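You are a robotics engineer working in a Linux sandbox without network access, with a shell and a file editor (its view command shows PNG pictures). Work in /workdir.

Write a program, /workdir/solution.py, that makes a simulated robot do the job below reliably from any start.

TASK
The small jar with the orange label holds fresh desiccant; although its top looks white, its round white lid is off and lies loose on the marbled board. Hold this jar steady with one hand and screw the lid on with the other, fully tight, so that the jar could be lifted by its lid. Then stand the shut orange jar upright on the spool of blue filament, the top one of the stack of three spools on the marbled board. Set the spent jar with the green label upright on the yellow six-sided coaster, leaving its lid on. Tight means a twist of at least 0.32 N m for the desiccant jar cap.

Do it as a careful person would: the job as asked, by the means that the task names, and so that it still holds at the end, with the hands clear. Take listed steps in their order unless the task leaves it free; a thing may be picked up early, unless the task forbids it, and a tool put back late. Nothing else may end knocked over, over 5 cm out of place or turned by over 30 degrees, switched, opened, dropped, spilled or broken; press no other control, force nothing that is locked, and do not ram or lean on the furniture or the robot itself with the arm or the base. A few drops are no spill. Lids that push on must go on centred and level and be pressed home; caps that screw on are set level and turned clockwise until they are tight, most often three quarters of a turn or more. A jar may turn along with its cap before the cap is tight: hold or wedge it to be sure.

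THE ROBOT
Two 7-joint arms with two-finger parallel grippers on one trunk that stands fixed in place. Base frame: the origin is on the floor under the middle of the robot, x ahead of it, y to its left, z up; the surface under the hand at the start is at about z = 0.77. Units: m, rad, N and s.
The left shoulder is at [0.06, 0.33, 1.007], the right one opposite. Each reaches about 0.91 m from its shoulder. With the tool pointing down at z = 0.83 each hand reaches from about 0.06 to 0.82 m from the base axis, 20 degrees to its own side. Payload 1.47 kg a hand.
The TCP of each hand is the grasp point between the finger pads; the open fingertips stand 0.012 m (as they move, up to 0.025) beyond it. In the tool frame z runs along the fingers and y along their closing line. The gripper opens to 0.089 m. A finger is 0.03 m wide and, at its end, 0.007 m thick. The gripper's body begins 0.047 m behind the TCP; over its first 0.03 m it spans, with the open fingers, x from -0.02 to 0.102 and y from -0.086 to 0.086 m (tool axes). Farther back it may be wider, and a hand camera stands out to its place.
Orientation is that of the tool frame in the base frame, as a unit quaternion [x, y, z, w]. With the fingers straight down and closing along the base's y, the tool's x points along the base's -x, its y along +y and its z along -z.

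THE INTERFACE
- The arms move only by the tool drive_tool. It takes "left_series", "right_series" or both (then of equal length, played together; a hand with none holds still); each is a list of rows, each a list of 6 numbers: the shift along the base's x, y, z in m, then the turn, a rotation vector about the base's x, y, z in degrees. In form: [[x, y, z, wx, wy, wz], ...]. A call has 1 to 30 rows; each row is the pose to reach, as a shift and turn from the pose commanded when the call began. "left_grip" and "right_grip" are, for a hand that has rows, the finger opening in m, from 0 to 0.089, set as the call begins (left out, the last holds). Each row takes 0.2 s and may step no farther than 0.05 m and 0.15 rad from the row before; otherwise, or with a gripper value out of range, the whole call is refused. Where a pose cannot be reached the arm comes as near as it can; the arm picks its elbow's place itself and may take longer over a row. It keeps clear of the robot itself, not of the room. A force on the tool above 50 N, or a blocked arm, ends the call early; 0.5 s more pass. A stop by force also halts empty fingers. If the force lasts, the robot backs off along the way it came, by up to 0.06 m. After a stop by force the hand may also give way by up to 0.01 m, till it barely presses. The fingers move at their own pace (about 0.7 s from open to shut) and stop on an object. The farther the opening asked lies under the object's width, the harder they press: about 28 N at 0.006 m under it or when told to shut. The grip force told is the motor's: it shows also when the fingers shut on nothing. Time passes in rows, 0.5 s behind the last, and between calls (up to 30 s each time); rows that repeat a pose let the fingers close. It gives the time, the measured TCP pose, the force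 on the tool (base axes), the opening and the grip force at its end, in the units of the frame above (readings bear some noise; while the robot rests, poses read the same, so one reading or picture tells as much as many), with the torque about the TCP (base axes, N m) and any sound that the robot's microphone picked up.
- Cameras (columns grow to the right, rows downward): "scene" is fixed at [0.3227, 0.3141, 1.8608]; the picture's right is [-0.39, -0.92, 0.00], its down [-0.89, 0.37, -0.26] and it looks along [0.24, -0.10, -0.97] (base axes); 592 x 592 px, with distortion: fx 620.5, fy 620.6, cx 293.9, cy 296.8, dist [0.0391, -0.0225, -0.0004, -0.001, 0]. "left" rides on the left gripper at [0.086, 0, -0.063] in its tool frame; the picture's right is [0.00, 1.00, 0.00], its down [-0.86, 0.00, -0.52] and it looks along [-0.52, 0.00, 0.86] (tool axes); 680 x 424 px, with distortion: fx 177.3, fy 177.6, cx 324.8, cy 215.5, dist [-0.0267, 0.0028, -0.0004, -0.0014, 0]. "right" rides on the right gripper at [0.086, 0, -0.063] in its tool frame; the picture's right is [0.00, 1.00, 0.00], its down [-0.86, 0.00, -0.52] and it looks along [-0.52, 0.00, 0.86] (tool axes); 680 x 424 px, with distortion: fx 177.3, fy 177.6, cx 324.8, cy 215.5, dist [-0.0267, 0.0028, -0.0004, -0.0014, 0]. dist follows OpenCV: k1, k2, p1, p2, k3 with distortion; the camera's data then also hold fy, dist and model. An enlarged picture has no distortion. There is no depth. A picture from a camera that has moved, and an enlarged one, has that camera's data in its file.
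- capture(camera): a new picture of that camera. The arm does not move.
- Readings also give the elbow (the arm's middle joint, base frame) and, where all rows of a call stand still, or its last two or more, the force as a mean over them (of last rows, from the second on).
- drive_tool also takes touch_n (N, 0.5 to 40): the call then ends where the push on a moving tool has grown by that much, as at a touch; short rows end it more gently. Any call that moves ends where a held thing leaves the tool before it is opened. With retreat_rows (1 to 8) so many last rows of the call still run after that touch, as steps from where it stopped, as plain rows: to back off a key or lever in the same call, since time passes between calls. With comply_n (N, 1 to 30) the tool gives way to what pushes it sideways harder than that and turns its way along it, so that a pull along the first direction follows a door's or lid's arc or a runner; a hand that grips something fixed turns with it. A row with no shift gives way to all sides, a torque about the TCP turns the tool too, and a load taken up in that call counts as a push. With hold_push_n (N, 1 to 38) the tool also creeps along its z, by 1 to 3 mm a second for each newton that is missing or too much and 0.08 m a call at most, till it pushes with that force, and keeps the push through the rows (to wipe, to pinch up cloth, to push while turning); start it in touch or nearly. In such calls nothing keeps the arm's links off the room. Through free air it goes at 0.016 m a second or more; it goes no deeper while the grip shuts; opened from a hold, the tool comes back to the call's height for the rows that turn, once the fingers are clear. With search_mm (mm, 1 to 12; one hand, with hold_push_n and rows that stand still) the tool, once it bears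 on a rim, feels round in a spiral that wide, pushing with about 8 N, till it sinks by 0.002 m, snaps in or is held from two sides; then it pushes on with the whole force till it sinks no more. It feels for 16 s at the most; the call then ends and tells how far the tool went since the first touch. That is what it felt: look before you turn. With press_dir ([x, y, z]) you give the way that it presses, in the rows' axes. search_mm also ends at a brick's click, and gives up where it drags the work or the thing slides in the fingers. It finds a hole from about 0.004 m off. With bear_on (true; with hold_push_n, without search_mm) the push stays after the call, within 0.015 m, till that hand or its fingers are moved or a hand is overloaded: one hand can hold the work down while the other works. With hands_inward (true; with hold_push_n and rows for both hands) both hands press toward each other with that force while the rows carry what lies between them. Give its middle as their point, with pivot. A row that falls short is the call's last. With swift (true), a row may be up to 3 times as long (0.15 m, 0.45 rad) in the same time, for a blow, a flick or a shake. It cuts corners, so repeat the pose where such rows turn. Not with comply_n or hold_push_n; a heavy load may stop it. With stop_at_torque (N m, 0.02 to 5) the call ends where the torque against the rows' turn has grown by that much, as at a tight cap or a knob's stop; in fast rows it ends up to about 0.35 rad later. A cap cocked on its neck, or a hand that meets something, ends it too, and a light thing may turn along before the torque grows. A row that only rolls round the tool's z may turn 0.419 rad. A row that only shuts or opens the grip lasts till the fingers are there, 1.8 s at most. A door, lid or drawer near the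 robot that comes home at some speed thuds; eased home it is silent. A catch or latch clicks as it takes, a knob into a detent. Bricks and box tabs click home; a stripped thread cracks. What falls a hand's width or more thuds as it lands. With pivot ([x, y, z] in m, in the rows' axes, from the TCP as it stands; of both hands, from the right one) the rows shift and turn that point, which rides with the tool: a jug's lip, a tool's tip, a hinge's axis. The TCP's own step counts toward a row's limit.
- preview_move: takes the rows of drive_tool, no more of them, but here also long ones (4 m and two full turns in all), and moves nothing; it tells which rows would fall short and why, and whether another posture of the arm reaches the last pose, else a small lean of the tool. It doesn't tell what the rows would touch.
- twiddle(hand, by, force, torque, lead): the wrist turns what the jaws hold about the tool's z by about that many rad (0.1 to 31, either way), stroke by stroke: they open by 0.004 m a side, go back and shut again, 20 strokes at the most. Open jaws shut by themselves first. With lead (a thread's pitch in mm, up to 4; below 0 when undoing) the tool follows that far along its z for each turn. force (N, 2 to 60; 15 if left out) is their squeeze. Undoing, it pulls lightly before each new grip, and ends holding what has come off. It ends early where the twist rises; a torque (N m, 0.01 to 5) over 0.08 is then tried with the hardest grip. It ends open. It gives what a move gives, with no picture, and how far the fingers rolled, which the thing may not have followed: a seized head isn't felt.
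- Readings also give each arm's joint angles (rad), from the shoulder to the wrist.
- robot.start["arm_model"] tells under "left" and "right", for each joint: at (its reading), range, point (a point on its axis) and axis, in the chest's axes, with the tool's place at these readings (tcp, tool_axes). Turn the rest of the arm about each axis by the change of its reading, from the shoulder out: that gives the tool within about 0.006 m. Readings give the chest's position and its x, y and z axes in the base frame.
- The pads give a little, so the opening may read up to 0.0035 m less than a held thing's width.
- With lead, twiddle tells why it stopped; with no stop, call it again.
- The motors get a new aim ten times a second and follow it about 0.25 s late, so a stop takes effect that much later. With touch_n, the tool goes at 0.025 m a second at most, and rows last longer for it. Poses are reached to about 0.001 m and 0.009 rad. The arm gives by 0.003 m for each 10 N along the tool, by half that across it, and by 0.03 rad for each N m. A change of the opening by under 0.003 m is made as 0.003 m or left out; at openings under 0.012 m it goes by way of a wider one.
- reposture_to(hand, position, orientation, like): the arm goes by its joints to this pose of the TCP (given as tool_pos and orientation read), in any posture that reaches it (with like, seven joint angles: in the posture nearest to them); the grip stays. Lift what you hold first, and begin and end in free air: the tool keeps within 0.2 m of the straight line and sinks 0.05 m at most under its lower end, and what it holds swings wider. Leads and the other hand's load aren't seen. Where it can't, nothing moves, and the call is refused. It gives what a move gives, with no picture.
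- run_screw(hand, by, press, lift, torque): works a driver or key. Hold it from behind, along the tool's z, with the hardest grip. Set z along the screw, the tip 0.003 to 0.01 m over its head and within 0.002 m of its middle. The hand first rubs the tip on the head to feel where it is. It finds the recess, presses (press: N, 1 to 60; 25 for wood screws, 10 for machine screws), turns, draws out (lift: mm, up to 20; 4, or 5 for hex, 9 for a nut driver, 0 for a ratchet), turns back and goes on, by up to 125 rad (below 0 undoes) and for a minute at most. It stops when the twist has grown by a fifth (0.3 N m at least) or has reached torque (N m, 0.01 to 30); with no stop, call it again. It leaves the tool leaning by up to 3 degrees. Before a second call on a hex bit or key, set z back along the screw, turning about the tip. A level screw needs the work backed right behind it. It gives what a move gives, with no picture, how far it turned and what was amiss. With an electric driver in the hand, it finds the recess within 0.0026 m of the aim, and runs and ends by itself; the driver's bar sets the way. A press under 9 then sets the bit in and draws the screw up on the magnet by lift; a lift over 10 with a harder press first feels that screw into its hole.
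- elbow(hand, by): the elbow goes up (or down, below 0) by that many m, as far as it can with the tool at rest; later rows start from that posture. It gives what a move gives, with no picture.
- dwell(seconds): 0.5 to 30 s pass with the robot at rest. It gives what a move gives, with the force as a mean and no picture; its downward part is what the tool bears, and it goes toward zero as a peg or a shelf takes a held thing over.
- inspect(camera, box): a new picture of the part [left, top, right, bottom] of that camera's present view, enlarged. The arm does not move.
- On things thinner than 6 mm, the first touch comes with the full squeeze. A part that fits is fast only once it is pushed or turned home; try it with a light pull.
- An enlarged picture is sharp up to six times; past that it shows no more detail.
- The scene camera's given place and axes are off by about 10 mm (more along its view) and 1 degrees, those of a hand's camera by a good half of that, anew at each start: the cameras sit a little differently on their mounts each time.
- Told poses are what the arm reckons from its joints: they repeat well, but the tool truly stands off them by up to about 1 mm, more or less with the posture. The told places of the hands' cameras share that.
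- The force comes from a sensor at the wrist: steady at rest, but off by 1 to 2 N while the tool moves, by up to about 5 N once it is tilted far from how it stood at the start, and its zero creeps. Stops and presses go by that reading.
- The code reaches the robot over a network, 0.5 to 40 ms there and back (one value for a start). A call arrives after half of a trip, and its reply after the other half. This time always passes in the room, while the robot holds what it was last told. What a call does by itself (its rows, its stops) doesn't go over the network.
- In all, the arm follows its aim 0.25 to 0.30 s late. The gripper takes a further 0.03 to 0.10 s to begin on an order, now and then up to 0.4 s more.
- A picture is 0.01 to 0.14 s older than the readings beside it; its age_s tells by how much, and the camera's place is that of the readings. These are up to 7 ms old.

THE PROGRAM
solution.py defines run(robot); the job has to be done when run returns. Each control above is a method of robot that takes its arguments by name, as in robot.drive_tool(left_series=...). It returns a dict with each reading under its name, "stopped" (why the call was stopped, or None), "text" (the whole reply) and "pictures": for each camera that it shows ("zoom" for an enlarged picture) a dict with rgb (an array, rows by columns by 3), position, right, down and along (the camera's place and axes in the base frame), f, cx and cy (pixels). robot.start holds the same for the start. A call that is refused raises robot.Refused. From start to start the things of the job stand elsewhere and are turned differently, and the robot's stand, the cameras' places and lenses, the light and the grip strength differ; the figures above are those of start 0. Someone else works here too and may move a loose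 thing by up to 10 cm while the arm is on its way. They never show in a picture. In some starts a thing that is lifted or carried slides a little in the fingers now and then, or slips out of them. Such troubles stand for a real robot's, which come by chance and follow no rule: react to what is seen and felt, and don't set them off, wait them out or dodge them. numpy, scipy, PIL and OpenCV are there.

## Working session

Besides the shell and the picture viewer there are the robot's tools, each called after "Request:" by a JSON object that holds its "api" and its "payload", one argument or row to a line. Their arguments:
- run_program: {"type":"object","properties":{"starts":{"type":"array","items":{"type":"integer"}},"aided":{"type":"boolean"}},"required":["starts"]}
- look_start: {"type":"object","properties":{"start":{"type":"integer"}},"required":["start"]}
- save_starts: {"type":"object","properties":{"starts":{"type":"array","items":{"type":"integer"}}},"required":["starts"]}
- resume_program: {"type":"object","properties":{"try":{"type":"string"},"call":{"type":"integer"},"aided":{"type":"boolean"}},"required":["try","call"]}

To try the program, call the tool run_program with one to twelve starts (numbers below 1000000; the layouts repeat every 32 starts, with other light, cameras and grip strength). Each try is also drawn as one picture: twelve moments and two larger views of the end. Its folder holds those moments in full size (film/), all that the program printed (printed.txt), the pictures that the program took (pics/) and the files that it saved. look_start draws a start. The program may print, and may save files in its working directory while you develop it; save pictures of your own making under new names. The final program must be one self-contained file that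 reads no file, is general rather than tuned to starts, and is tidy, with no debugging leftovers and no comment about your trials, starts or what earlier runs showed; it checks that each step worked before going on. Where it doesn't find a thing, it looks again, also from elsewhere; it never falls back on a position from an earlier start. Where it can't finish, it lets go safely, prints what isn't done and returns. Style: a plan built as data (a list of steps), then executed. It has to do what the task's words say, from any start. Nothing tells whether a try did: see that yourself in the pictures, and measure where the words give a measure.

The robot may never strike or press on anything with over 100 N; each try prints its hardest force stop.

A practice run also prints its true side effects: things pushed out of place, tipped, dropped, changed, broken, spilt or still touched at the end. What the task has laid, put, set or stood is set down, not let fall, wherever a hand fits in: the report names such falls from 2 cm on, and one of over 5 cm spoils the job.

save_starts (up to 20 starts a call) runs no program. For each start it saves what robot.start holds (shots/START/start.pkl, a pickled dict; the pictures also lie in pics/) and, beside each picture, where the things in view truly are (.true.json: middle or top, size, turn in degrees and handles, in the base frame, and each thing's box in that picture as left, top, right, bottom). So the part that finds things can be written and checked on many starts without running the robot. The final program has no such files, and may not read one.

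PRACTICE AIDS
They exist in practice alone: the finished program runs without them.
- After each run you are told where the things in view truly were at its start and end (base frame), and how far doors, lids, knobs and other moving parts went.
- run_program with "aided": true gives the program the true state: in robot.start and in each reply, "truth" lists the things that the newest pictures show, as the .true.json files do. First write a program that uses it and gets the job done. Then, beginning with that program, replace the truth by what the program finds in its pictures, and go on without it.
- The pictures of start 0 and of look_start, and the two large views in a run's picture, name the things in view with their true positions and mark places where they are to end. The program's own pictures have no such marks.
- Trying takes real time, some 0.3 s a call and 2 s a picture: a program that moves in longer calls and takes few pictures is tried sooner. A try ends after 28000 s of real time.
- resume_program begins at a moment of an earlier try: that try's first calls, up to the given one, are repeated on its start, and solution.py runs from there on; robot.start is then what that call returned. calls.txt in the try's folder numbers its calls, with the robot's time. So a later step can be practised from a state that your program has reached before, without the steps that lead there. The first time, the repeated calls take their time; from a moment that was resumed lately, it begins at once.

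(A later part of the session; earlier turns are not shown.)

Request:
{"api": "run_program", "payload": {
  "starts": [60,61,62,63,64,65,66,67,68,69,70,71]
}}

```text
start 60: the program ran to its end; ended at 224 s after 189 calls; force stops 0; side effects: none; picture: runs/032_start60/film.png
truly, at the start (base frame, m): desiccant jar middle [0.352, 0.328, 0.815], turned -44.0 degrees; filament spool middle [0.815, 0.432, 0.951], turned -10.0 degrees; desiccant jar middle [0.5, 0.47, 0.815], turned -90.0 degrees; hexagon coaster middle [0.491, 0.361, 0.789], turned -39.0 degrees; desiccant jar cap middle [0.5, 0.47, 0.842], turned -90.0 degrees; desiccant jar cap middle [0.39, 0.25, 0.792], turned -90.0 degrees
truly, at the end (base frame, m): desiccant jar middle [0.787, 0.435, 1.013], turned 19.0 degrees; filament spool middle [0.815, 0.432, 0.951], turned -10.0 degrees; desiccant jar middle [0.491, 0.363, 0.822], turned -90.0 degrees; hexagon coaster middle [0.491, 0.361, 0.789], turned -39.0 degrees; first filament printer home button middle [0.494, -0.055, 0.821], slid to -0.0 (shut 0.0, open 0.003); first filament printer heat button middle [0.494, -0.081, 0.821], slid to -0.0 (shut 0.0, open 0.003); first filament printer feed button middle [0.494, -0.106, 0.821], slid to -0.0 (shut 0.0, open 0.003); first filament printer print button middle [0.494, -0.132, 0.821], slid to -0.0 (shut 0.0, open 0.003); first filament printer stop button middle [0.494, -0.157, 0.821], slid to -0.0 (shut 0.0, open 0.003); first filament printer file button middle [0.52, -0.16, 0.836], slid to -0.0 (shut 0.0, open 0.003); memory stick middle [0.523, 0.08, 0.812], turned 90.0 degrees; desiccant jar cap middle [0.491, 0.363, 0.849], turned -90.0 degrees; first filament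 printer second levelling wheel middle [0.62, -0.091, 0.853], turned to 0.0 degrees (shut -90.0, open 90.0); first filament printer power switch middle [0.605, -0.148, 0.838], turned to -9.0 degrees (shut -9.0, open 9.0); first filament printer first levelling wheel middle [0.62, 0.085, 0.853], turned to 0.0 degrees (shut -90.0, open 90.0); first filament printer head middle [0.646, 0.12, 0.945], slid to 0.0 (shut 0.0, open 0.235)
truly, parts that move: first filament printer home button slides from 0 (shut) to 3 (open) mm: -0 at the start, -0 to -0 on the way, -0 at the end; first filament printer heat button slides from 0 (shut) to 3 (open) mm: -0 at the start, -0 to -0 on the way, -0 at the end; first filament printer feed button slides from 0 (shut) to 3 (open) mm: -0 at the start, -0 to -0 on the way, -0 at the end; first filament printer print button slides from 0 (shut) to 3 (open) mm: -0 at the start, -0 to -0 on the way, -0 at the end; first filament printer stop button slides from 0 (shut) to 3 (open) mm: -0 at the start, -0 to -0 on the way, -0 at the end; first filament printer file button slides from 0 (shut) to 3 (open) mm: -0 at the start, -0 to -0 on the way, -0 at the end; first filament printer second levelling wheel turns from -90 (shut) to 90 (open) degrees: 0 at the start, 0 to 0 on the way, 0 at the end; first filament printer power switch turns from -9 (shut) to 9 (open) degrees: -9 at the start, -9 to -9 on the way, -9 at the end
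the lid is tight after 266 degrees, at 0.53 N m
all done

start 61: the program ran to its end; ended at 292 s after 236 calls; force stops 0; side effects: none; picture: runs/032_start61/film.png
truly, at the start (base frame, m): desiccant jar middle [0.378, 0.327, 0.815], turned 113.0 degrees; filament spool middle [0.815, 0.382, 0.951], turned -10.0 degrees; desiccant jar middle [0.5, 0.42, 0.815], turned -90.0 degrees; hexagon coaster middle [0.48, 0.553, 0.789], turned -151.0 degrees; desiccant jar cap middle [0.5, 0.42, 0.842], turned -90.0 degrees; first filament printer head middle [0.646, 0.07, 0.945], slid to 0.0 (shut 0.0, open 0.235); first filament printer home button middle [0.494, -0.105, 0.821], slid to -0.0 (shut 0.0, open 0.003); memory stick middle [0.523, 0.03, 0.812], turned 90.0 degrees; first filament printer heat button middle [0.494, -0.131, 0.821], slid to -0.0 (shut 0.0, open 0.003); first filament printer feed tube middle [0.697, -0.025, 0.977]; desiccant jar cap middle [0.39, 0.2, 0.792], turned -90.0 degrees; first filament printer feed button middle [0.494, -0.156, 0.821], slid to -0.0 (shut 0.0, open 0.003); first filament printer gantry middle [0.707, 0.029, 0.962], slid to -0.0004 (shut -0.012, open 0.2); first filament printer first levelling wheel middle [0.62, 0.035, 0.853], turned to 0.0 degrees (shut -90.0, open 90.0); first filament printer extruder lever middle [0.731, 0.065, 1.011], turned to 0.0 degrees (shut 0.0, open 40.0)
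truly, at the end (base frame, m): desiccant jar middle [0.791, 0.388, 1.013], turned 169.0 degrees; filament spool middle [0.815, 0.382, 0.951], turned -10.0 degrees; desiccant jar middle [0.48, 0.553, 0.822], turned -90.0 degrees; hexagon coaster middle [0.48, 0.553, 0.789], turned -151.0 degrees; first filament printer home button middle [0.494, -0.105, 0.821], slid to -0.0 (shut 0.0, open 0.003); first filament printer heat button middle [0.494, -0.131, 0.821], slid to -0.0 (shut 0.0, open 0.003); first filament printer feed button middle [0.494, -0.156, 0.821], slid to -0.0 (shut 0.0, open 0.003); memory stick middle [0.523, 0.03, 0.812], turned 90.0 degrees; first filament printer print button middle [0.494, -0.182, 0.821], slid to -0.0 (shut 0.0, open 0.003); first filament printer stop button middle [0.494, -0.207, 0.821], slid to -0.0 (shut 0.0, open 0.003); first filament printer file button middle [0.52, -0.21, 0.836], slid to -0.0 (shut 0.0, open 0.003); first filament printer first levelling wheel middle [0.62, 0.035, 0.853], turned to 0.0 degrees (shut -90.0, open 90.0); desiccant jar cap middle [0.48, 0.553, 0.849], turned -90.0 degrees; first filament printer head middle [0.646, 0.07, 0.945], slid to 0.0 (shut 0.0, open 0.235); first filament printer second levelling wheel middle [0.62, -0.141, 0.853], turned to 0.0 degrees (shut -90.0, open 90.0); first filament printer power switch middle [0.605, -0.198, 0.838], turned to -9.0 degrees (shut -9.0, open 9.0)
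truly, parts that move: first filament printer head slides from 0 (shut) to 235 (open) mm: 0 at the start, 0 to 0 on the way, 0 at the end; first filament printer home button slides from 0 (shut) to 3 (open) mm: -0 at the start, -0 to -0 on the way, -0 at the end; first filament printer heat button slides from 0 (shut) to 3 (open) mm: -0 at the start, -0 to -0 on the way, -0 at the end; first filament printer feed button slides from 0 (shut) to 3 (open) mm: -0 at the start, -0 to -0 on the way, -0 at the end; first filament printer gantry slides from -12 (shut) to 200 (open) mm: -0.4 at the start, -0.4 to -0.4 on the way, -0.4 at the end; first filament printer first levelling wheel turns from -90 (shut) to 90 (open) degrees: 0 at the start, 0 to 0 on the way, 0 at the end; first filament printer extruder lever turns from 0 (shut) to 40 (open) degrees: 0 at the start, 0 to 0 on the way, 0 at the end; first filament printer print button slides from 0 (shut) to 3 (open) mm: -0 at the start, -0 to -0 on the way, -0 at the end
set the lid on the orange jar: the lid does not go over the neck
the lid is tight after 266 degrees, at 0.52 N m
all done

start 62: the program ran to its end; ended at 244 s after 189 calls; force stops 0; side effects: none; picture: runs/032_start62/film.png
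truly, at the start (base frame, m): desiccant jar middle [0.355, 0.431, 0.815], turned -146.0 degrees; filament spool middle [0.765, 0.432, 0.951], turned -10.0 degrees; desiccant jar middle [0.45, 0.47, 0.815], turned -90.0 degrees; hexagon coaster middle [0.519, 0.353, 0.789], turned -2.0 degrees; first filament printer head middle [0.596, 0.12, 0.945], slid to 0.0 (shut 0.0, open 0.235); first filament printer feed tube middle [0.647, 0.025, 0.977]; first filament printer gantry middle [0.657, 0.079, 0.962], slid to -0.0004 (shut -0.012, open 0.2); first filament printer extruder lever middle [0.681, 0.115, 1.011], turned to 0.0 degrees (shut 0.0, open 40.0); memory stick middle [0.473, 0.08, 0.812], turned 90.0 degrees; first filament printer first levelling wheel middle [0.57, 0.085, 0.853], turned to 0.0 degrees (shut -90.0, open 90.0); first filament printer home button middle [0.444, -0.055, 0.821], slid to -0.0 (shut 0.0, open 0.003); first filament printer middle [0.63, 0.038, 1.098], turned -90.0 degrees; first filament printer heat button middle [0.444, -0.081, 0.821], slid to -0.0 (shut 0.0, open 0.003); first filament printer feed button middle [0.444, -0.106, 0.821], slid to -0.0 (shut 0.0, open 0.003); build plate middle [0.643, -0.003, 0.886], turned -90.0 degrees; first filament printer second levelling wheel middle [0.57, -0.091, 0.853], turned to 0.0 degrees (shut -90.0, open 90.0)
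truly, at the end (base frame, m): desiccant jar middle [0.738, 0.434, 1.013], turned -64.0 degrees; filament spool middle [0.765, 0.432, 0.951], turned -10.0 degrees; desiccant jar middle [0.519, 0.353, 0.822], turned -90.0 degrees; hexagon coaster middle [0.519, 0.353, 0.789], turned -2.0 degrees; first filament printer home button middle [0.444, -0.055, 0.821], slid to -0.0 (shut 0.0, open 0.003); first filament printer heat button middle [0.444, -0.081, 0.821], slid to -0.0 (shut 0.0, open 0.003); first filament printer feed button middle [0.444, -0.106, 0.821], slid to -0.0 (shut 0.0, open 0.003); first filament printer print button middle [0.444, -0.132, 0.821], slid to -0.0 (shut 0.0, open 0.003); first filament printer stop button middle [0.444, -0.157, 0.821], slid to -0.0 (shut 0.0, open 0.003); first filament printer file button middle [0.47, -0.16, 0.836], slid to -0.0 (shut 0.0, open 0.003); memory stick middle [0.473, 0.08, 0.812], turned 90.0 degrees; first filament printer second levelling wheel middle [0.57, -0.091, 0.853], turned to 0.0 degrees (shut -90.0, open 90.0); first filament printer power switch middle [0.555, -0.148, 0.838], turned to -9.0 degrees (shut -9.0, open 9.0); first filament printer first levelling wheel middle [0.57, 0.085, 0.853], turned to 0.0 degrees (shut -90.0, open 90.0); first filament printer head middle [0.596, 0.12, 0.945], slid to 0.0 (shut 0.0, open 0.235); first filament printer feed tube middle [0.647, 0.025, 0.977]
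truly, parts that move: first filament printer head slides from 0 (shut) to 235 (open) mm: 0 at the start, 0 to 0 on the way, 0 at the end; first filament printer gantry slides from -12 (shut) to 200 (open) mm: -0.4 at the start, -0.4 to -0.4 on the way, -0.4 at the end; first filament printer extruder lever turns from 0 (shut) to 40 (open) degrees: 0 at the start, 0 to 0 on the way, 0 at the end; first filament printer first levelling wheel turns from -90 (shut) to 90 (open) degrees: 0 at the start, 0 to 0 on the way, 0 at the end; first filament printer home button slides from 0 (shut) to 3 (open) mm: -0 at the start, -0 to -0 on the way, -0 at the end; first filament printer heat button slides from 0 (shut) to 3 (open) mm: -0 at the start, -0 to -0 on the way, -0 at the end; first filament printer feed button slides from 0 (shut) to 3 (open) mm: -0 at the start, -0 to -0 on the way, -0 at the end; first filament printer second levelling wheel turns from -90 (shut) to 90 (open) degrees: 0 at the start, 0 to 0 on the way, 0 at the end
the lid is tight after 264 degrees, at 0.55 N m
all done

start 63: the program ran to its end; ended at 344 s after 274 calls; force stops 0; side effects: none; picture: runs/032_start63/film.png
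truly, at the start (base frame, m): desiccant jar middle [0.343, 0.283, 0.815], turned 148.0 degrees; filament spool middle [0.815, 0.382, 0.951], turned -10.0 degrees; desiccant jar middle [0.5, 0.42, 0.815], turned -90.0 degrees; hexagon coaster middle [0.36, 0.496, 0.789], turned -23.0 degrees; desiccant jar cap middle [0.5, 0.42, 0.842], turned -90.0 degrees; first filament printer head middle [0.646, 0.07, 0.945], slid to 0.0 (shut 0.0, open 0.235)
truly, at the end (base frame, m): desiccant jar middle [0.788, 0.387, 1.013], turned -117.0 degrees; filament spool middle [0.815, 0.382, 0.951], turned -10.0 degrees; desiccant jar middle [0.362, 0.496, 0.822], turned -90.0 degrees; hexagon coaster middle [0.36, 0.496, 0.789], turned -23.0 degrees; first filament printer home button middle [0.494, -0.105, 0.821], slid to -0.0 (shut 0.0, open 0.003); first filament printer heat button middle [0.494, -0.131, 0.821], slid to -0.0 (shut 0.0, open 0.003); first filament printer feed button middle [0.494, -0.156, 0.821], slid to -0.0 (shut 0.0, open 0.003); memory stick middle [0.523, 0.03, 0.812], turned 90.0 degrees; first filament printer print button middle [0.494, -0.182, 0.821], slid to -0.0 (shut 0.0, open 0.003); first filament printer stop button middle [0.494, -0.207, 0.821], slid to -0.0 (shut 0.0, open 0.003); first filament printer file button middle [0.52, -0.21, 0.836], slid to -0.0 (shut 0.0, open 0.003); desiccant jar cap middle [0.362, 0.496, 0.849], turned -90.0 degrees; first filament printer first levelling wheel middle [0.62, 0.035, 0.853], turned to 0.0 degrees (shut -90.0, open 90.0); first filament printer head middle [0.646, 0.07, 0.945], slid to 0.0 (shut 0.0, open 0.235); first filament printer second levelling wheel middle [0.62, -0.141, 0.853],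 turned to 0.0 degrees (shut -90.0, open 90.0); first filament printer power switch middle [0.605, -0.198, 0.838], turned to -9.0 degrees (shut -9.0, open 9.0)
truly, parts that move: first filament printer head slides from 0 (shut) to 235 (open) mm: 0 at the start, 0 to 0 on the way, 0 at the end; first filament printer home button slides from 0 (shut) to 3 (open) mm: -0 at the start, -0 to -0 on the way, -0 at the end; first filament printer heat button slides from 0 (shut) to 3 (open) mm: -0 at the start, -0 to -0 on the way, -0 at the end; first filament printer feed button slides from 0 (shut) to 3 (open) mm: -0 at the start, -0 to -0 on the way, -0 at the end; first filament printer print button slides from 0 (shut) to 3 (open) mm: -0 at the start, -0 to -0 on the way, -0 at the end; first filament printer stop button slides from 0 (shut) to 3 (open) mm: -0 at the start, -0 to -0 on the way, -0 at the end; first filament printer file button slides from 0 (shut) to 3 (open) mm: -0 at the start, -0 to -0 on the way, -0 at the end; first filament printer first levelling wheel turns from -90 (shut) to 90 (open) degrees: 0 at the start, 0 to 0 on the way, 0 at the end
the lid is tight after 263 degrees, at 0.51 N m
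stand the orange jar on the blue spool: the orange jar has slid in the fingers
stand the orange jar on the blue spool: stopped in row 7 (left hand): the held thing left the tool; the commanded pose is now the measured one
all done

start 64: the program ran to its end; ended at 237 s after 190 calls; force stops 0; side effects: none; picture: runs/032_start64/film.png
truly, at the start (base frame, m): desiccant jar middle [0.407, 0.363, 0.815], turned -139.0 degrees; filament spool middle [0.815, 0.382, 0.951], turned -10.0 degrees; desiccant jar middle [0.5, 0.42, 0.815], turned -90.0 degrees; hexagon coaster middle [0.602, 0.44, 0.789], turned 85.0 degrees; first filament printer head middle [0.646, 0.07, 0.945], slid to 0.0 (shut 0.0, open 0.235); desiccant jar cap middle [0.39, 0.2, 0.792], turned -90.0 degrees; memory stick middle [0.523, 0.03, 0.812], turned 90.0 degrees; first filament printer home button middle [0.494, -0.105, 0.821], slid to -0.0 (shut 0.0, open 0.003); first filament printer heat button middle [0.494, -0.131, 0.821], slid to -0.0 (shut 0.0, open 0.003); desiccant jar cap middle [0.5, 0.42, 0.842], turned -90.0 degrees; first filament printer feed tube middle [0.697, -0.025, 0.977]; first filament printer first levelling wheel middle [0.62, 0.035, 0.853], turned to 0.0 degrees (shut -90.0, open 90.0); first filament printer feed button middle [0.494, -0.156, 0.821], slid to -0.0 (shut 0.0, open 0.003); first filament printer gantry middle [0.707, 0.029, 0.962], slid to -0.0004 (shut -0.012, open 0.2); first filament printer extruder lever middle [0.731, 0.065, 1.011], turned to 0.0 degrees (shut 0.0, open 40.0)
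truly, at the end (base frame, m): desiccant jar middle [0.788, 0.387, 1.013], turned -52.0 degrees; filament spool middle [0.815, 0.382, 0.951], turned -10.0 degrees; desiccant jar middle [0.601, 0.441, 0.822], turned -140.0 degrees; hexagon coaster middle [0.602, 0.44, 0.789], turned 85.0 degrees; first filament printer home button middle [0.494, -0.105, 0.821], slid to -0.0 (shut 0.0, open 0.003); first filament printer heat button middle [0.494, -0.131, 0.821], slid to -0.0 (shut 0.0, open 0.003); first filament printer feed button middle [0.494, -0.156, 0.821], slid to -0.0 (shut 0.0, open 0.003); memory stick middle [0.523, 0.03, 0.812], turned 90.0 degrees; first filament printer print button middle [0.494, -0.182, 0.821], slid to -0.0 (shut 0.0, open 0.003); first filament printer stop button middle [0.494, -0.207, 0.821], slid to -0.0 (shut 0.0, open 0.003); first filament printer file button middle [0.52, -0.21, 0.836], slid to -0.0 (shut 0.0, open 0.003); first filament printer first levelling wheel middle [0.62, 0.035, 0.853], turned to 0.0 degrees (shut -90.0, open 90.0); first filament printer head middle [0.646, 0.07, 0.945], slid to 0.0 (shut 0.0, open 0.235); first filament printer second levelling wheel middle [0.62, -0.141, 0.853], turned to 0.0 degrees (shut -90.0, open 90.0); desiccant jar cap middle [0.601, 0.441, 0.849], turned -140.0 degrees; first filament printer power switch middle [0.605, -0.198, 0.838], turned to -9.0 degrees (shut -9.0, open 9.0)
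truly, parts that move: first filament printer head slides from 0 (shut) to 235 (open) mm: 0 at the start, 0 to 0 on the way, 0 at the end; first filament printer home button slides from 0 (shut) to 3 (open) mm: -0 at the start, -0 to -0 on the way, -0 at the end; first filament printer heat button slides from 0 (shut) to 3 (open) mm: -0 at the start, -0 to -0 on the way, -0 at the end; first filament printer first levelling wheel turns from -90 (shut) to 90 (open) degrees: 0 at the start, 0 to 0 on the way, 0 at the end; first filament printer feed button slides from 0 (shut) to 3 (open) mm: -0 at the start, -0 to -0 on the way, -0 at the end; first filament printer gantry slides from -12 (shut) to 200 (open) mm: -0.4 at the start, -0.4 to -0.4 on the way, -0.4 at the end; first filament printer extruder lever turns from 0 (shut) to 40 (open) degrees: 0 at the start, 0 to 0 on the way, 0 at the end; first filament printer print button slides from 0 (shut) to 3 (open) mm: -0 at the start, -0 to -0 on the way, -0 at the end
the lid is tight after 263 degrees, at 0.51 N m
all done

start 65: the program ran to its end; ended at 211 s after 167 calls; force stops 0; side effects: none; picture: runs/032_start65/film.png
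truly, at the start (base frame, m): desiccant jar middle [0.37, 0.282, 0.815], turned -114.0 degrees; filament spool middle [0.815, 0.382, 0.951], turned -10.0 degrees; desiccant jar middle [0.5, 0.42, 0.815], turned -90.0 degrees; hexagon coaster middle [0.481, 0.591, 0.789], turned -140.0 degrees; first filament printer head middle [0.646, 0.07, 0.945], slid to 0.0 (shut 0.0, open 0.235); first filament printer feed tube middle [0.697, -0.025, 0.977]; memory stick middle [0.523, 0.03, 0.812], turned 90.0 degrees; first filament printer home button middle [0.494, -0.105, 0.821], slid to -0.0 (shut 0.0, open 0.003); first filament printer gantry middle [0.707, 0.029, 0.962], slid to -0.0004 (shut -0.012, open 0.2); first filament printer extruder lever middle [0.731, 0.065, 1.011], turned to 0.0 degrees (shut 0.0, open 40.0); first filament printer first levelling wheel middle [0.62, 0.035, 0.853], turned to 0.0 degrees (shut -90.0, open 90.0); first filament printer heat button middle [0.494, -0.131, 0.821], slid to -0.0 (shut 0.0, open 0.003); first filament printer feed button middle [0.494, -0.156, 0.821], slid to -0.0 (shut 0.0, open 0.003); first filament printer middle [0.68, -0.012, 1.098], turned -90.0 degrees; desiccant jar cap middle [0.39, 0.2, 0.792], turned -90.0 degrees; first filament printer print button middle [0.494, -0.182, 0.821], slid to -0.0 (shut 0.0, open 0.003)
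truly, at the end (base frame, m): desiccant jar middle [0.788, 0.387, 1.013], turned -53.0 degrees; filament spool middle [0.815, 0.382, 0.951], turned -10.0 degrees; desiccant jar middle [0.48, 0.59, 0.822], turned -90.0 degrees; hexagon coaster middle [0.481, 0.591, 0.789], turned -140.0 degrees; memory stick middle [0.523, 0.03, 0.812], turned 90.0 degrees; first filament printer first levelling wheel middle [0.62, 0.035, 0.853], turned to 0.0 degrees (shut -90.0, open 90.0); first filament printer head middle [0.646, 0.07, 0.945], slid to 0.0 (shut 0.0, open 0.235); first filament printer second levelling wheel middle [0.62, -0.141, 0.853], turned to 0.0 degrees (shut -90.0, open 90.0); desiccant jar cap middle [0.48, 0.59, 0.849], turned -90.0 degrees; first filament printer power switch middle [0.605, -0.198, 0.838], turned to -9.0 degrees (shut -9.0, open 9.0); first filament printer feed tube middle [0.697, -0.025, 0.977]; first filament printer middle [0.68, -0.012, 1.098], turned -90.0 degrees; desiccant jar cap middle [0.788, 0.387, 1.04], turned 67.0 degrees; first filament printer gantry middle [0.707, 0.029, 0.962], slid to -0.0004 (shut -0.012, open 0.2); build plate middle [0.693, -0.053, 0.886], turned -90.0 degrees; first filament printer bed middle [0.705, -0.053, 0.876], slid to 0.0 (shut -0.07, open 0.125)
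truly, parts that move: first filament printer head slides from 0 (shut) to 235 (open) mm: 0 at the start, 0 to 0 on the way, 0 at the end; first filament printer home button slides from 0 (shut) to 3 (open) mm: -0 at the start, -0 to -0 on the way, -0 at the end; first filament printer gantry slides from -12 (shut) to 200 (open) mm: -0.4 at the start, -0.4 to -0.4 on the way, -0.4 at the end; first filament printer extruder lever turns from 0 (shut) to 40 (open) degrees: 0 at the start, 0 to 0 on the way, 0 at the end; first filament printer first levelling wheel turns from -90 (shut) to 90 (open) degrees: 0 at the start, 0 to 0 on the way, 0 at the end; first filament printer heat button slides from 0 (shut) to 3 (open) mm: -0 at the start, -0 to -0 on the way, -0 at the end; first filament printer feed button slides from 0 (shut) to 3 (open) mm: -0 at the start, -0 to -0 on the way, -0 at the end; first filament printer print button slides from 0 (shut) to 3 (open) mm: -0 at the start, -0 to -0 on the way, -0 at the end
the lid is tight after 265 degrees, at 0.56 N m
all done

start 66: the program ran to its end; ended at 208 s after 166 calls; force stops 0; side effects: none; picture: runs/032_start66/film.png
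truly, at the start (base frame, m): desiccant jar middle [0.404, 0.291, 0.815], turned 38.0 degrees; filament spool middle [0.815, 0.382, 0.951], turned -10.0 degrees; desiccant jar middle [0.5, 0.42, 0.815], turned -90.0 degrees; hexagon coaster middle [0.392, 0.462, 0.789], turned 68.0 degrees; first filament printer head middle [0.646, 0.07, 0.945], slid to 0.0 (shut 0.0, open 0.235); desiccant jar cap middle [0.5, 0.42, 0.842], turned -90.0 degrees; memory stick middle [0.523, 0.03, 0.812], turned 90.0 degrees; desiccant jar cap middle [0.39, 0.2, 0.792], turned -90.0 degrees; first filament printer feed tube middle [0.697, -0.025, 0.977]; first filament printer first levelling wheel middle [0.62, 0.035, 0.853], turned to 0.0 degrees (shut -90.0, open 90.0); first filament printer gantry middle [0.707, 0.029, 0.962], slid to -0.0004 (shut -0.012, open 0.2); first filament printer extruder lever middle [0.731, 0.065, 1.011], turned to 0.0 degrees (shut 0.0, open 40.0); first filament printer home button middle [0.494, -0.105, 0.821], slid to -0.0 (shut 0.0, open 0.003); first filament printer heat button middle [0.494, -0.131, 0.821], slid to -0.0 (shut 0.0, open 0.003); first filament printer feed button middle [0.494, -0.156, 0.821], slid to -0.0 (shut 0.0, open 0.003); first filament printer middle [0.68, -0.012, 1.098], turned -90.0 degrees
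truly, at the end (base frame, m): desiccant jar middle [0.788, 0.386, 1.013], turned 87.0 degrees; filament spool middle [0.815, 0.382, 0.951], turned -10.0 degrees; desiccant jar middle [0.393, 0.462, 0.822], turned -90.0 degrees; hexagon coaster middle [0.392, 0.462, 0.789], turned 68.0 degrees; first filament printer home button middle [0.494, -0.105, 0.821], slid to -0.0 (shut 0.0, open 0.003); first filament printer heat button middle [0.494, -0.131, 0.821], slid to -0.0 (shut 0.0, open 0.003); first filament printer feed button middle [0.494, -0.156, 0.821], slid to -0.0 (shut 0.0, open 0.003); memory stick middle [0.523, 0.03, 0.812], turned 90.0 degrees; first filament printer print button middle [0.494, -0.182, 0.821], slid to -0.0 (shut 0.0, open 0.003); first filament printer stop button middle [0.494, -0.207, 0.821], slid to -0.0 (shut 0.0, open 0.003); desiccant jar cap middle [0.393, 0.462, 0.849], turned -90.0 degrees; first filament printer file button middle [0.52, -0.21, 0.836], slid to -0.0 (shut 0.0, open 0.003); first filament printer first levelling wheel middle [0.62, 0.035, 0.853], turned to 0.0 degrees (shut -90.0, open 90.0); first filament printer head middle [0.646, 0.07, 0.945], slid to 0.0 (shut 0.0, open 0.235); first filament printer second levelling wheel middle [0.62, -0.141, 0.853], turned to 0.0 degrees (shut -90.0, open 90.0); first filament printer power switch middle [0.605, -0.198, 0.838], turned to -9.0 degrees (shut -9.0, open 9.0)
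truly, parts that move: first filament printer head slides from 0 (shut) to 235 (open) mm: 0 at the start, 0 to 0 on the way, 0 at the end; first filament printer first levelling wheel turns from -90 (shut) to 90 (open) degrees: 0 at the start, 0 to 0 on the way, 0 at the end; first filament printer gantry slides from -12 (shut) to 200 (open) mm: -0.4 at the start, -0.4 to -0.4 on the way, -0.4 at the end; first filament printer extruder lever turns from 0 (shut) to 40 (open) degrees: 0 at the start, 0 to 0 on the way, 0 at the end; first filament printer home button slides from 0 (shut) to 3 (open) mm: -0 at the start, -0 to -0 on the way, -0 at the end; first filament printer heat button slides from 0 (shut) to 3 (open) mm: -0 at the start, -0 to -0 on the way, -0 at the end; first filament printer feed button slides from 0 (shut) to 3 (open) mm: -0 at the start, -0 to -0 on the way, -0 at the end; first filament printer print button slides from 0 (shut) to 3 (open) mm: -0 at the start, -0 to -0 on the way, -0 at the end
the lid is tight after 265 degrees, at 0.51 N m
all done

start 67: the program ran to its end; ended at 248 s after 196 calls; force stops 0; side effects: none; picture: runs/032_start67/film.png
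truly, at the start (base frame, m): desiccant jar middle [0.415, 0.329, 0.815], turned 84.0 degrees; filament spool middle [0.815, 0.382, 0.951], turned -10.0 degrees; desiccant jar middle [0.5, 0.42, 0.815], turned -90.0 degrees; hexagon coaster middle [0.442, 0.546, 0.789], turned 97.0 degrees; first filament printer head middle [0.646, 0.07, 0.945], slid to 0.0 (shut 0.0, open 0.235); memory stick middle [0.523, 0.03, 0.812], turned 90.0 degrees; first filament printer feed tube middle [0.697, -0.025, 0.977]; first filament printer first levelling wheel middle [0.62, 0.035, 0.853], turned to 0.0 degrees (shut -90.0, open 90.0); desiccant jar cap middle [0.39, 0.2, 0.792], turned -90.0 degrees; first filament printer gantry middle [0.707, 0.029, 0.962], slid to -0.0004 (shut -0.012, open 0.2); first filament printer extruder lever middle [0.731, 0.065, 1.011], turned to 0.0 degrees (shut 0.0, open 40.0); first filament printer home button middle [0.494, -0.105, 0.821], slid to -0.0 (shut 0.0, open 0.003); first filament printer heat button middle [0.494, -0.131, 0.821], slid to -0.0 (shut 0.0, open 0.003); first filament printer feed button middle [0.494, -0.156, 0.821], slid to -0.0 (shut 0.0, open 0.003); first filament printer middle [0.68, -0.012, 1.098], turned -90.0 degrees; first filament printer print button middle [0.494, -0.182, 0.821], slid to -0.0 (shut 0.0, open 0.003)
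truly, at the end (base frame, m): desiccant jar middle [0.786, 0.387, 1.013], turned 172.0 degrees; filament spool middle [0.815, 0.382, 0.951], turned -10.0 degrees; desiccant jar middle [0.442, 0.547, 0.822], turned -94.0 degrees; hexagon coaster middle [0.442, 0.546, 0.789], turned 97.0 degrees; memory stick middle [0.523, 0.03, 0.812], turned 90.0 degrees; first filament printer file button middle [0.52, -0.21, 0.836], slid to -0.0 (shut 0.0, open 0.003); desiccant jar cap middle [0.442, 0.547, 0.849], turned -94.0 degrees; first filament printer first levelling wheel middle [0.62, 0.035, 0.853], turned to 0.0 degrees (shut -90.0, open 90.0); first filament printer head middle [0.646, 0.07, 0.945], slid to 0.0 (shut 0.0, open 0.235); first filament printer second levelling wheel middle [0.62, -0.141, 0.853], turned to 0.0 degrees (shut -90.0, open 90.0); first filament printer feed tube middle [0.697, -0.025, 0.977]; first filament printer middle [0.68, -0.012, 1.098], turned -90.0 degrees; desiccant jar cap middle [0.786, 0.387, 1.04], turned 92.0 degrees; first filament printer gantry middle [0.707, 0.029, 0.962], slid to -0.0004 (shut -0.012, open 0.2); build plate middle [0.693, -0.053, 0.886], turned -90.0 degrees; first filament printer bed middle [0.705, -0.053, 0.876], slid to 0.0 (shut -0.07, open 0.125)
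truly, parts that move: first filament printer head slides from 0 (shut) to 235 (open) mm: 0 at the start, 0 to 0 on the way, 0 at the end; first filament printer first levelling wheel turns from -90 (shut) to 90 (open) degrees: 0 at the start, 0 to 0 on the way, 0 at the end; first filament printer gantry slides from -12 (shut) to 200 (open) mm: -0.4 at the start, -0.4 to -0.4 on the way, -0.4 at the end; first filament printer extruder lever turns from 0 (shut) to 40 (open) degrees: 0 at the start, 0 to 0 on the way, 0 at the end; first filament printer home button slides from 0 (shut) to 3 (open) mm: -0 at the start, -0 to -0 on the way, -0 at the end; first filament printer heat button slides from 0 (shut) to 3 (open) mm: -0 at the start, -0 to -0 on the way, -0 at the end; first filament printer feed button slides from 0 (shut) to 3 (open) mm: -0 at the start, -0 to -0 on the way, -0 at the end; first filament printer print button slides from 0 (shut) to 3 (open) mm: -0 at the start, -0 to -0 on the way, -0 at the end
the lid is tight after 261 degrees, at 0.50 N m
set the green jar on the coaster: the green jar has slid in the fingers
all done

start 68: the program ran to its end; ended at 208 s after 167 calls; force stops 0; side effects: none; picture: runs/032_start68/film.png
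truly, at the start (base frame, m): desiccant jar middle [0.361, 0.31, 0.815], turned -105.0 degrees; filament spool middle [0.815, 0.382, 0.951], turned -10.0 degrees; desiccant jar middle [0.5, 0.42, 0.815], turned -90.0 degrees; hexagon coaster middle [0.604, 0.364, 0.789], turned 79.0 degrees; desiccant jar cap middle [0.5, 0.42, 0.842], turned -90.0 degrees; first filament printer head middle [0.646, 0.07, 0.945], slid to 0.0 (shut 0.0, open 0.235); memory stick middle [0.523, 0.03, 0.812], turned 90.0 degrees; first filament printer home button middle [0.494, -0.105, 0.821], slid to -0.0 (shut 0.0, open 0.003); first filament printer feed tube middle [0.697, -0.025, 0.977]; first filament printer heat button middle [0.494, -0.131, 0.821], slid to -0.0 (shut 0.0, open 0.003); desiccant jar cap middle [0.39, 0.2, 0.792], turned -90.0 degrees; desktop computer power button middle [0.26, 0.776, 0.891], slid to -0.0 (shut 0.0, open 0.003)
truly, at the end (base frame, m): desiccant jar middle [0.787, 0.387, 1.013], turned -47.0 degrees; filament spool middle [0.815, 0.382, 0.951], turned -10.0 degrees; desiccant jar middle [0.603, 0.364, 0.822], turned -90.0 degrees; hexagon coaster middle [0.604, 0.364, 0.789], turned 79.0 degrees; first filament printer home button middle [0.494, -0.105, 0.821], slid to -0.0 (shut 0.0, open 0.003); first filament printer heat button middle [0.494, -0.131, 0.821], slid to -0.0 (shut 0.0, open 0.003); first filament printer feed button middle [0.494, -0.156, 0.821], slid to -0.0 (shut 0.0, open 0.003); memory stick middle [0.523, 0.03, 0.812], turned 90.0 degrees; first filament printer print button middle [0.494, -0.182, 0.821], slid to -0.0 (shut 0.0, open 0.003); first filament printer stop button middle [0.494, -0.207, 0.821], slid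 to -0.0 (shut 0.0, open 0.003); first filament printer file button middle [0.52, -0.21, 0.836], slid to -0.0 (shut 0.0, open 0.003); first filament printer first levelling wheel middle [0.62, 0.035, 0.853], turned to 0.0 degrees (shut -90.0, open 90.0); first filament printer head middle [0.646, 0.07, 0.945], slid to 0.0 (shut 0.0, open 0.235); first filament printer second levelling wheel middle [0.62, -0.141, 0.853], turned to 0.0 degrees (shut -90.0, open 90.0); desiccant jar cap middle [0.603, 0.364, 0.849], turned -90.0 degrees; first filament printer power switch middle [0.605, -0.198, 0.838], turned to -9.0 degrees (shut -9.0, open 9.0)
truly, parts that move: first filament printer head slides from 0 (shut) to 235 (open) mm: 0 at the start, 0 to 0 on the way, 0 at the end; first filament printer home button slides from 0 (shut) to 3 (open) mm: -0 at the start, -0 to -0 on the way, -0 at the end; first filament printer heat button slides from 0 (shut) to 3 (open) mm: -0 at the start, -0 to -0 on the way, -0 at the end; desktop computer power button slides from 0 (shut) to 3 (open) mm: -0 at the start, -0 to -0 on the way, -0 at the end; first filament printer feed button slides from 0 (shut) to 3 (open) mm: -0 at the start, -0 to -0 on the way, -0 at the end; first filament printer print button slides from 0 (shut) to 3 (open) mm: -0 at the start, -0 to -0 on the way, -0 at the end; first filament printer stop button slides from 0 (shut) to 3 (open) mm: -0 at the start, -0 to -0 on the way, -0 at the end; first filament printer file button slides from 0 (shut) to 3 (open) mm: -0 at the start, -0 to -0 on the way, -0 at the end
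the lid is tight after 266 degrees, at 0.57 N m
all done

start 69: the program ran to its end; ended at 252 s after 207 calls; force stops 0; side effects: none; picture: runs/032_start69/film.png
truly, at the start (base frame, m): desiccant jar middle [0.415, 0.302, 0.815], turned 70.0 degrees; filament spool middle [0.815, 0.382, 0.951], turned -10.0 degrees; desiccant jar middle [0.5, 0.42, 0.815], turned -90.0 degrees; hexagon coaster middle [0.475, 0.573, 0.789], turned 153.0 degrees; desiccant jar cap middle [0.5, 0.42, 0.842], turned -90.0 degrees; first filament printer head middle [0.646, 0.07, 0.945], slid to 0.0 (shut 0.0, open 0.235); first filament printer home button middle [0.494, -0.105, 0.821], slid to -0.0 (shut 0.0, open 0.003); first filament printer feed tube middle [0.697, -0.025, 0.977]; memory stick middle [0.523, 0.03, 0.812], turned 90.0 degrees
truly, at the end (base frame, m): desiccant jar middle [0.789, 0.386, 1.013], turned 128.0 degrees; filament spool middle [0.815, 0.382, 0.951], turned -10.0 degrees; desiccant jar middle [0.472, 0.581, 0.822], turned -95.0 degrees; hexagon coaster middle [0.473, 0.582, 0.789], turned 154.0 degrees; memory stick middle [0.523, 0.03, 0.812], turned 90.0 degrees; first filament printer first levelling wheel middle [0.62, 0.035, 0.853], turned to 0.0 degrees (shut -90.0, open 90.0); first filament printer head middle [0.646, 0.07, 0.945], slid to 0.0 (shut 0.0, open 0.235); first filament printer second levelling wheel middle [0.62, -0.141, 0.853], turned to 0.0 degrees (shut -90.0, open 90.0); desiccant jar cap middle [0.472, 0.581, 0.849], turned -95.0 degrees; first filament printer power switch middle [0.605, -0.198, 0.838], turned to -9.0 degrees (shut -9.0, open 9.0); first filament printer feed tube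 middle [0.697, -0.025, 0.977]; first filament printer middle [0.68, -0.012, 1.098], turned -90.0 degrees; desiccant jar cap middle [0.789, 0.386, 1.04], turned 70.0 degrees; first filament printer gantry middle [0.707, 0.029, 0.962], slid to -0.0004 (shut -0.012, open 0.2); build plate middle [0.693, -0.053, 0.886], turned -90.0 degrees; first filament printer bed middle [0.705, -0.053, 0.876], slid to 0.0 (shut -0.07, open 0.125)
truly, parts that move: first filament printer head slides from 0 (shut) to 235 (open) mm: 0 at the start, 0 to 0 on the way, 0 at the end; first filament printer home button slides from 0 (shut) to 3 (open) mm: -0 at the start, -0 to -0 on the way, -0 at the end; first filament printer heat button slides from 0 (shut) to 3 (open) mm: -0 at the start, -0 to -0 on the way, -0 at the end; first filament printer feed button slides from 0 (shut) to 3 (open) mm: -0 at the start, -0 to -0 on the way, -0 at the end; first filament printer print button slides from 0 (shut) to 3 (open) mm: -0 at the start, -0 to -0 on the way, -0 at the end; first filament printer stop button slides from 0 (shut) to 3 (open) mm: -0 at the start, -0 to -0 on the way, -0 at the end; first filament printer file button slides from 0 (shut) to 3 (open) mm: -0 at the start, -0 to -0 on the way, -0 at the end; first filament printer first levelling wheel turns from -90 (shut) to 90 (open) degrees: 0 at the start, 0 to 0 on the way, 0 at the end
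the lid is tight after 263 degrees, at 0.51 N m
set the green jar on the coaster: the green jar has slid in the fingers
all done

start 70: the program ran to its end; ended at 293 s after 223 calls; force stops 0; side effects: none; picture: runs/032_start70/film.png
truly, at the start (base frame, m): desiccant jar middle [0.407, 0.388, 0.815], turned 23.0 degrees; filament spool middle [0.815, 0.382, 0.951], turned -10.0 degrees; desiccant jar middle [0.5, 0.42, 0.815], turned -90.0 degrees; hexagon coaster middle [0.486, 0.549, 0.789], turned -151.0 degrees; first filament printer head middle [0.646, 0.07, 0.945], slid to 0.0 (shut 0.0, open 0.235); desiccant jar cap middle [0.5, 0.42, 0.842], turned -90.0 degrees; memory stick middle [0.523, 0.03, 0.812], turned 90.0 degrees; first filament printer home button middle [0.494, -0.105, 0.821], slid to -0.0 (shut 0.0, open 0.003); first filament printer feed tube middle [0.697, -0.025, 0.977]
truly, at the end (base frame, m): desiccant jar middle [0.788, 0.388, 1.013], turned 97.0 degrees; filament spool middle [0.815, 0.382, 0.951], turned -10.0 degrees; desiccant jar middle [0.486, 0.548, 0.822], turned -90.0 degrees; hexagon coaster middle [0.486, 0.549, 0.789], turned -151.0 degrees; first filament printer heat button middle [0.494, -0.131, 0.821], slid to -0.0 (shut 0.0, open 0.003); first filament printer feed button middle [0.494, -0.156, 0.821], slid to -0.0 (shut 0.0, open 0.003); memory stick middle [0.523, 0.03, 0.812], turned 90.0 degrees; first filament printer print button middle [0.494, -0.182, 0.821], slid to -0.0 (shut 0.0, open 0.003); first filament printer stop button middle [0.494, -0.207, 0.821], slid to -0.0 (shut 0.0, open 0.003); first filament printer file button middle [0.52, -0.21, 0.836],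 slid to -0.0 (shut 0.0, open 0.003); first filament printer first levelling wheel middle [0.62, 0.035, 0.853], turned to 0.0 degrees (shut -90.0, open 90.0); desiccant jar cap middle [0.486, 0.548, 0.849], turned -90.0 degrees; first filament printer head middle [0.646, 0.07, 0.945], slid to 0.0 (shut 0.0, open 0.235); first filament printer second levelling wheel middle [0.62, -0.141, 0.853], turned to 0.0 degrees (shut -90.0, open 90.0); first filament printer feed tube middle [0.697, -0.025, 0.977]; first filament printer middle [0.68, -0.012, 1.098], turned -90.0 degrees
truly, parts that move: first filament printer head slides from 0 (shut) to 235 (open) mm: 0 at the start, 0 to 0 on the way, 0 at the end; first filament printer home button slides from 0 (shut) to 3 (open) mm: -0 at the start, -0 to -0 on the way, -0 at the end; first filament printer heat button slides from 0 (shut) to 3 (open) mm: -0 at the start, -0 to -0 on the way, -0 at the end; first filament printer feed button slides from 0 (shut) to 3 (open) mm: -0 at the start, -0 to -0 on the way, -0 at the end; first filament printer print button slides from 0 (shut) to 3 (open) mm: -0 at the start, -0 to -0 on the way, -0 at the end; first filament printer stop button slides from 0 (shut) to 3 (open) mm: -0 at the start, -0 to -0 on the way, -0 at the end; first filament printer file button slides from 0 (shut) to 3 (open) mm: -0 at the start, -0 to -0 on the way, -0 at the end; first filament printer first levelling wheel turns from -90 (shut) to 90 (open) degrees: 0 at the start, 0 to 0 on the way, 0 at the end
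stand the orange jar where both hands can work: the orange jar is not in the hand
stand the orange jar where both hands can work: the orange jar is not in the hand
the lid is tight after 264 degrees, at 0.50 N m
all done

start 71: the program ran to its end; ended at 279 s after 229 calls; force stops 0; side effects: none; picture: runs/032_start71/film.png
truly, at the start (base frame, m): desiccant jar middle [0.325, 0.437, 0.815], turned 74.0 degrees; filament spool middle [0.765, 0.432, 0.951], turned -10.0 degrees; desiccant jar middle [0.45, 0.47, 0.815], turned -90.0 degrees; hexagon coaster middle [0.436, 0.613, 0.789], turned -81.0 degrees; desiccant jar cap middle [0.45, 0.47, 0.842], turned -90.0 degrees; first filament printer head middle [0.596, 0.12, 0.945], slid to 0.0 (shut 0.0, open 0.235); first filament printer feed tube middle [0.647, 0.025, 0.977]; desiccant jar cap middle [0.34, 0.25, 0.792], turned -90.0 degrees; first filament printer home button middle [0.444, -0.055, 0.821], slid to -0.0 (shut 0.0, open 0.003); first filament printer heat button middle [0.444, -0.081, 0.821], slid to -0.0 (shut 0.0, open 0.003); first filament printer wiring loom middle [0.628, 0.272, 0.857]; first filament printer feed button middle [0.444, -0.106, 0.821], slid to -0.0 (shut 0.0, open 0.003); first filament printer gantry middle [0.657, 0.079, 0.962], slid to -0.0004 (shut -0.012, open 0.2); first filament printer extruder lever middle [0.681, 0.115, 1.011], turned to 0.0 degrees (shut 0.0, open 40.0); filament spool middle [0.699, 0.235, 1.379], turned -90.0 degrees; first filament printer print button middle [0.444, -0.132, 0.821], slid to -0.0 (shut 0.0, open 0.003)
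truly, at the end (base frame, m): desiccant jar middle [0.737, 0.435, 1.013], turned 161.0 degrees; filament spool middle [0.765, 0.432, 0.951], turned -10.0 degrees; desiccant jar middle [0.436, 0.619, 0.822], turned -99.0 degrees; hexagon coaster middle [0.435, 0.62, 0.789], turned -81.0 degrees; first filament printer home button middle [0.444, -0.055, 0.821], slid to -0.0 (shut 0.0, open 0.003); first filament printer heat button middle [0.444, -0.081, 0.821], slid to -0.0 (shut 0.0, open 0.003); first filament printer feed button middle [0.444, -0.106, 0.821], slid to -0.0 (shut 0.0, open 0.003); first filament printer print button middle [0.444, -0.132, 0.821], slid to -0.0 (shut 0.0, open 0.003); first filament printer stop button middle [0.444, -0.157, 0.821], slid to -0.0 (shut 0.0, open 0.003); first filament printer file button middle [0.47, -0.16, 0.836], slid to -0.0 (shut 0.0, open 0.003); memory stick middle [0.473, 0.08, 0.812], turned 90.0 degrees; first filament printer second levelling wheel middle [0.57, -0.091, 0.853], turned to 0.0 degrees (shut -90.0, open 90.0); first filament printer power switch middle [0.555, -0.148, 0.838], turned to -9.0 degrees (shut -9.0, open 9.0); first filament printer first levelling wheel middle [0.57, 0.085, 0.853], turned to 0.0 degrees (shut -90.0, open 90.0); first filament printer head middle [0.596, 0.12, 0.945], slid to 0.0 (shut 0.0, open 0.235); first filament printer feed tube middle [0.647, 0.025, 0.977]
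truly, parts that move: first filament printer head slides from 0 (shut) to 235 (open) mm: 0 at the start, 0 to 0 on the way, 0 at the end; first filament printer home button slides from 0 (shut) to 3 (open) mm: -0 at the start, -0 to -0 on the way, -0 at the end; first filament printer heat button slides from 0 (shut) to 3 (open) mm: -0 at the start, -0 to -0 on the way, -0 at the end; first filament printer feed button slides from 0 (shut) to 3 (open) mm: -0 at the start, -0 to -0 on the way, -0 at the end; first filament printer gantry slides from -12 (shut) to 200 (open) mm: -0.4 at the start, -0.4 to -0.4 on the way, -0.4 at the end; first filament printer extruder lever turns from 0 (shut) to 40 (open) degrees: 0 at the start, 0 to 0 on the way, 0 at the end; first filament printer print button slides from 0 (shut) to 3 (open) mm: -0 at the start, -0 to -0 on the way, -0 at the end; first filament printer stop button slides from 0 (shut) to 3 (open) mm: -0 at the start, -0 to -0 on the way, -0 at the end
the lid is tight after 262 degrees, at 0.50 N m
set the green jar on the coaster: the green jar has slid in the fingers
all done
```

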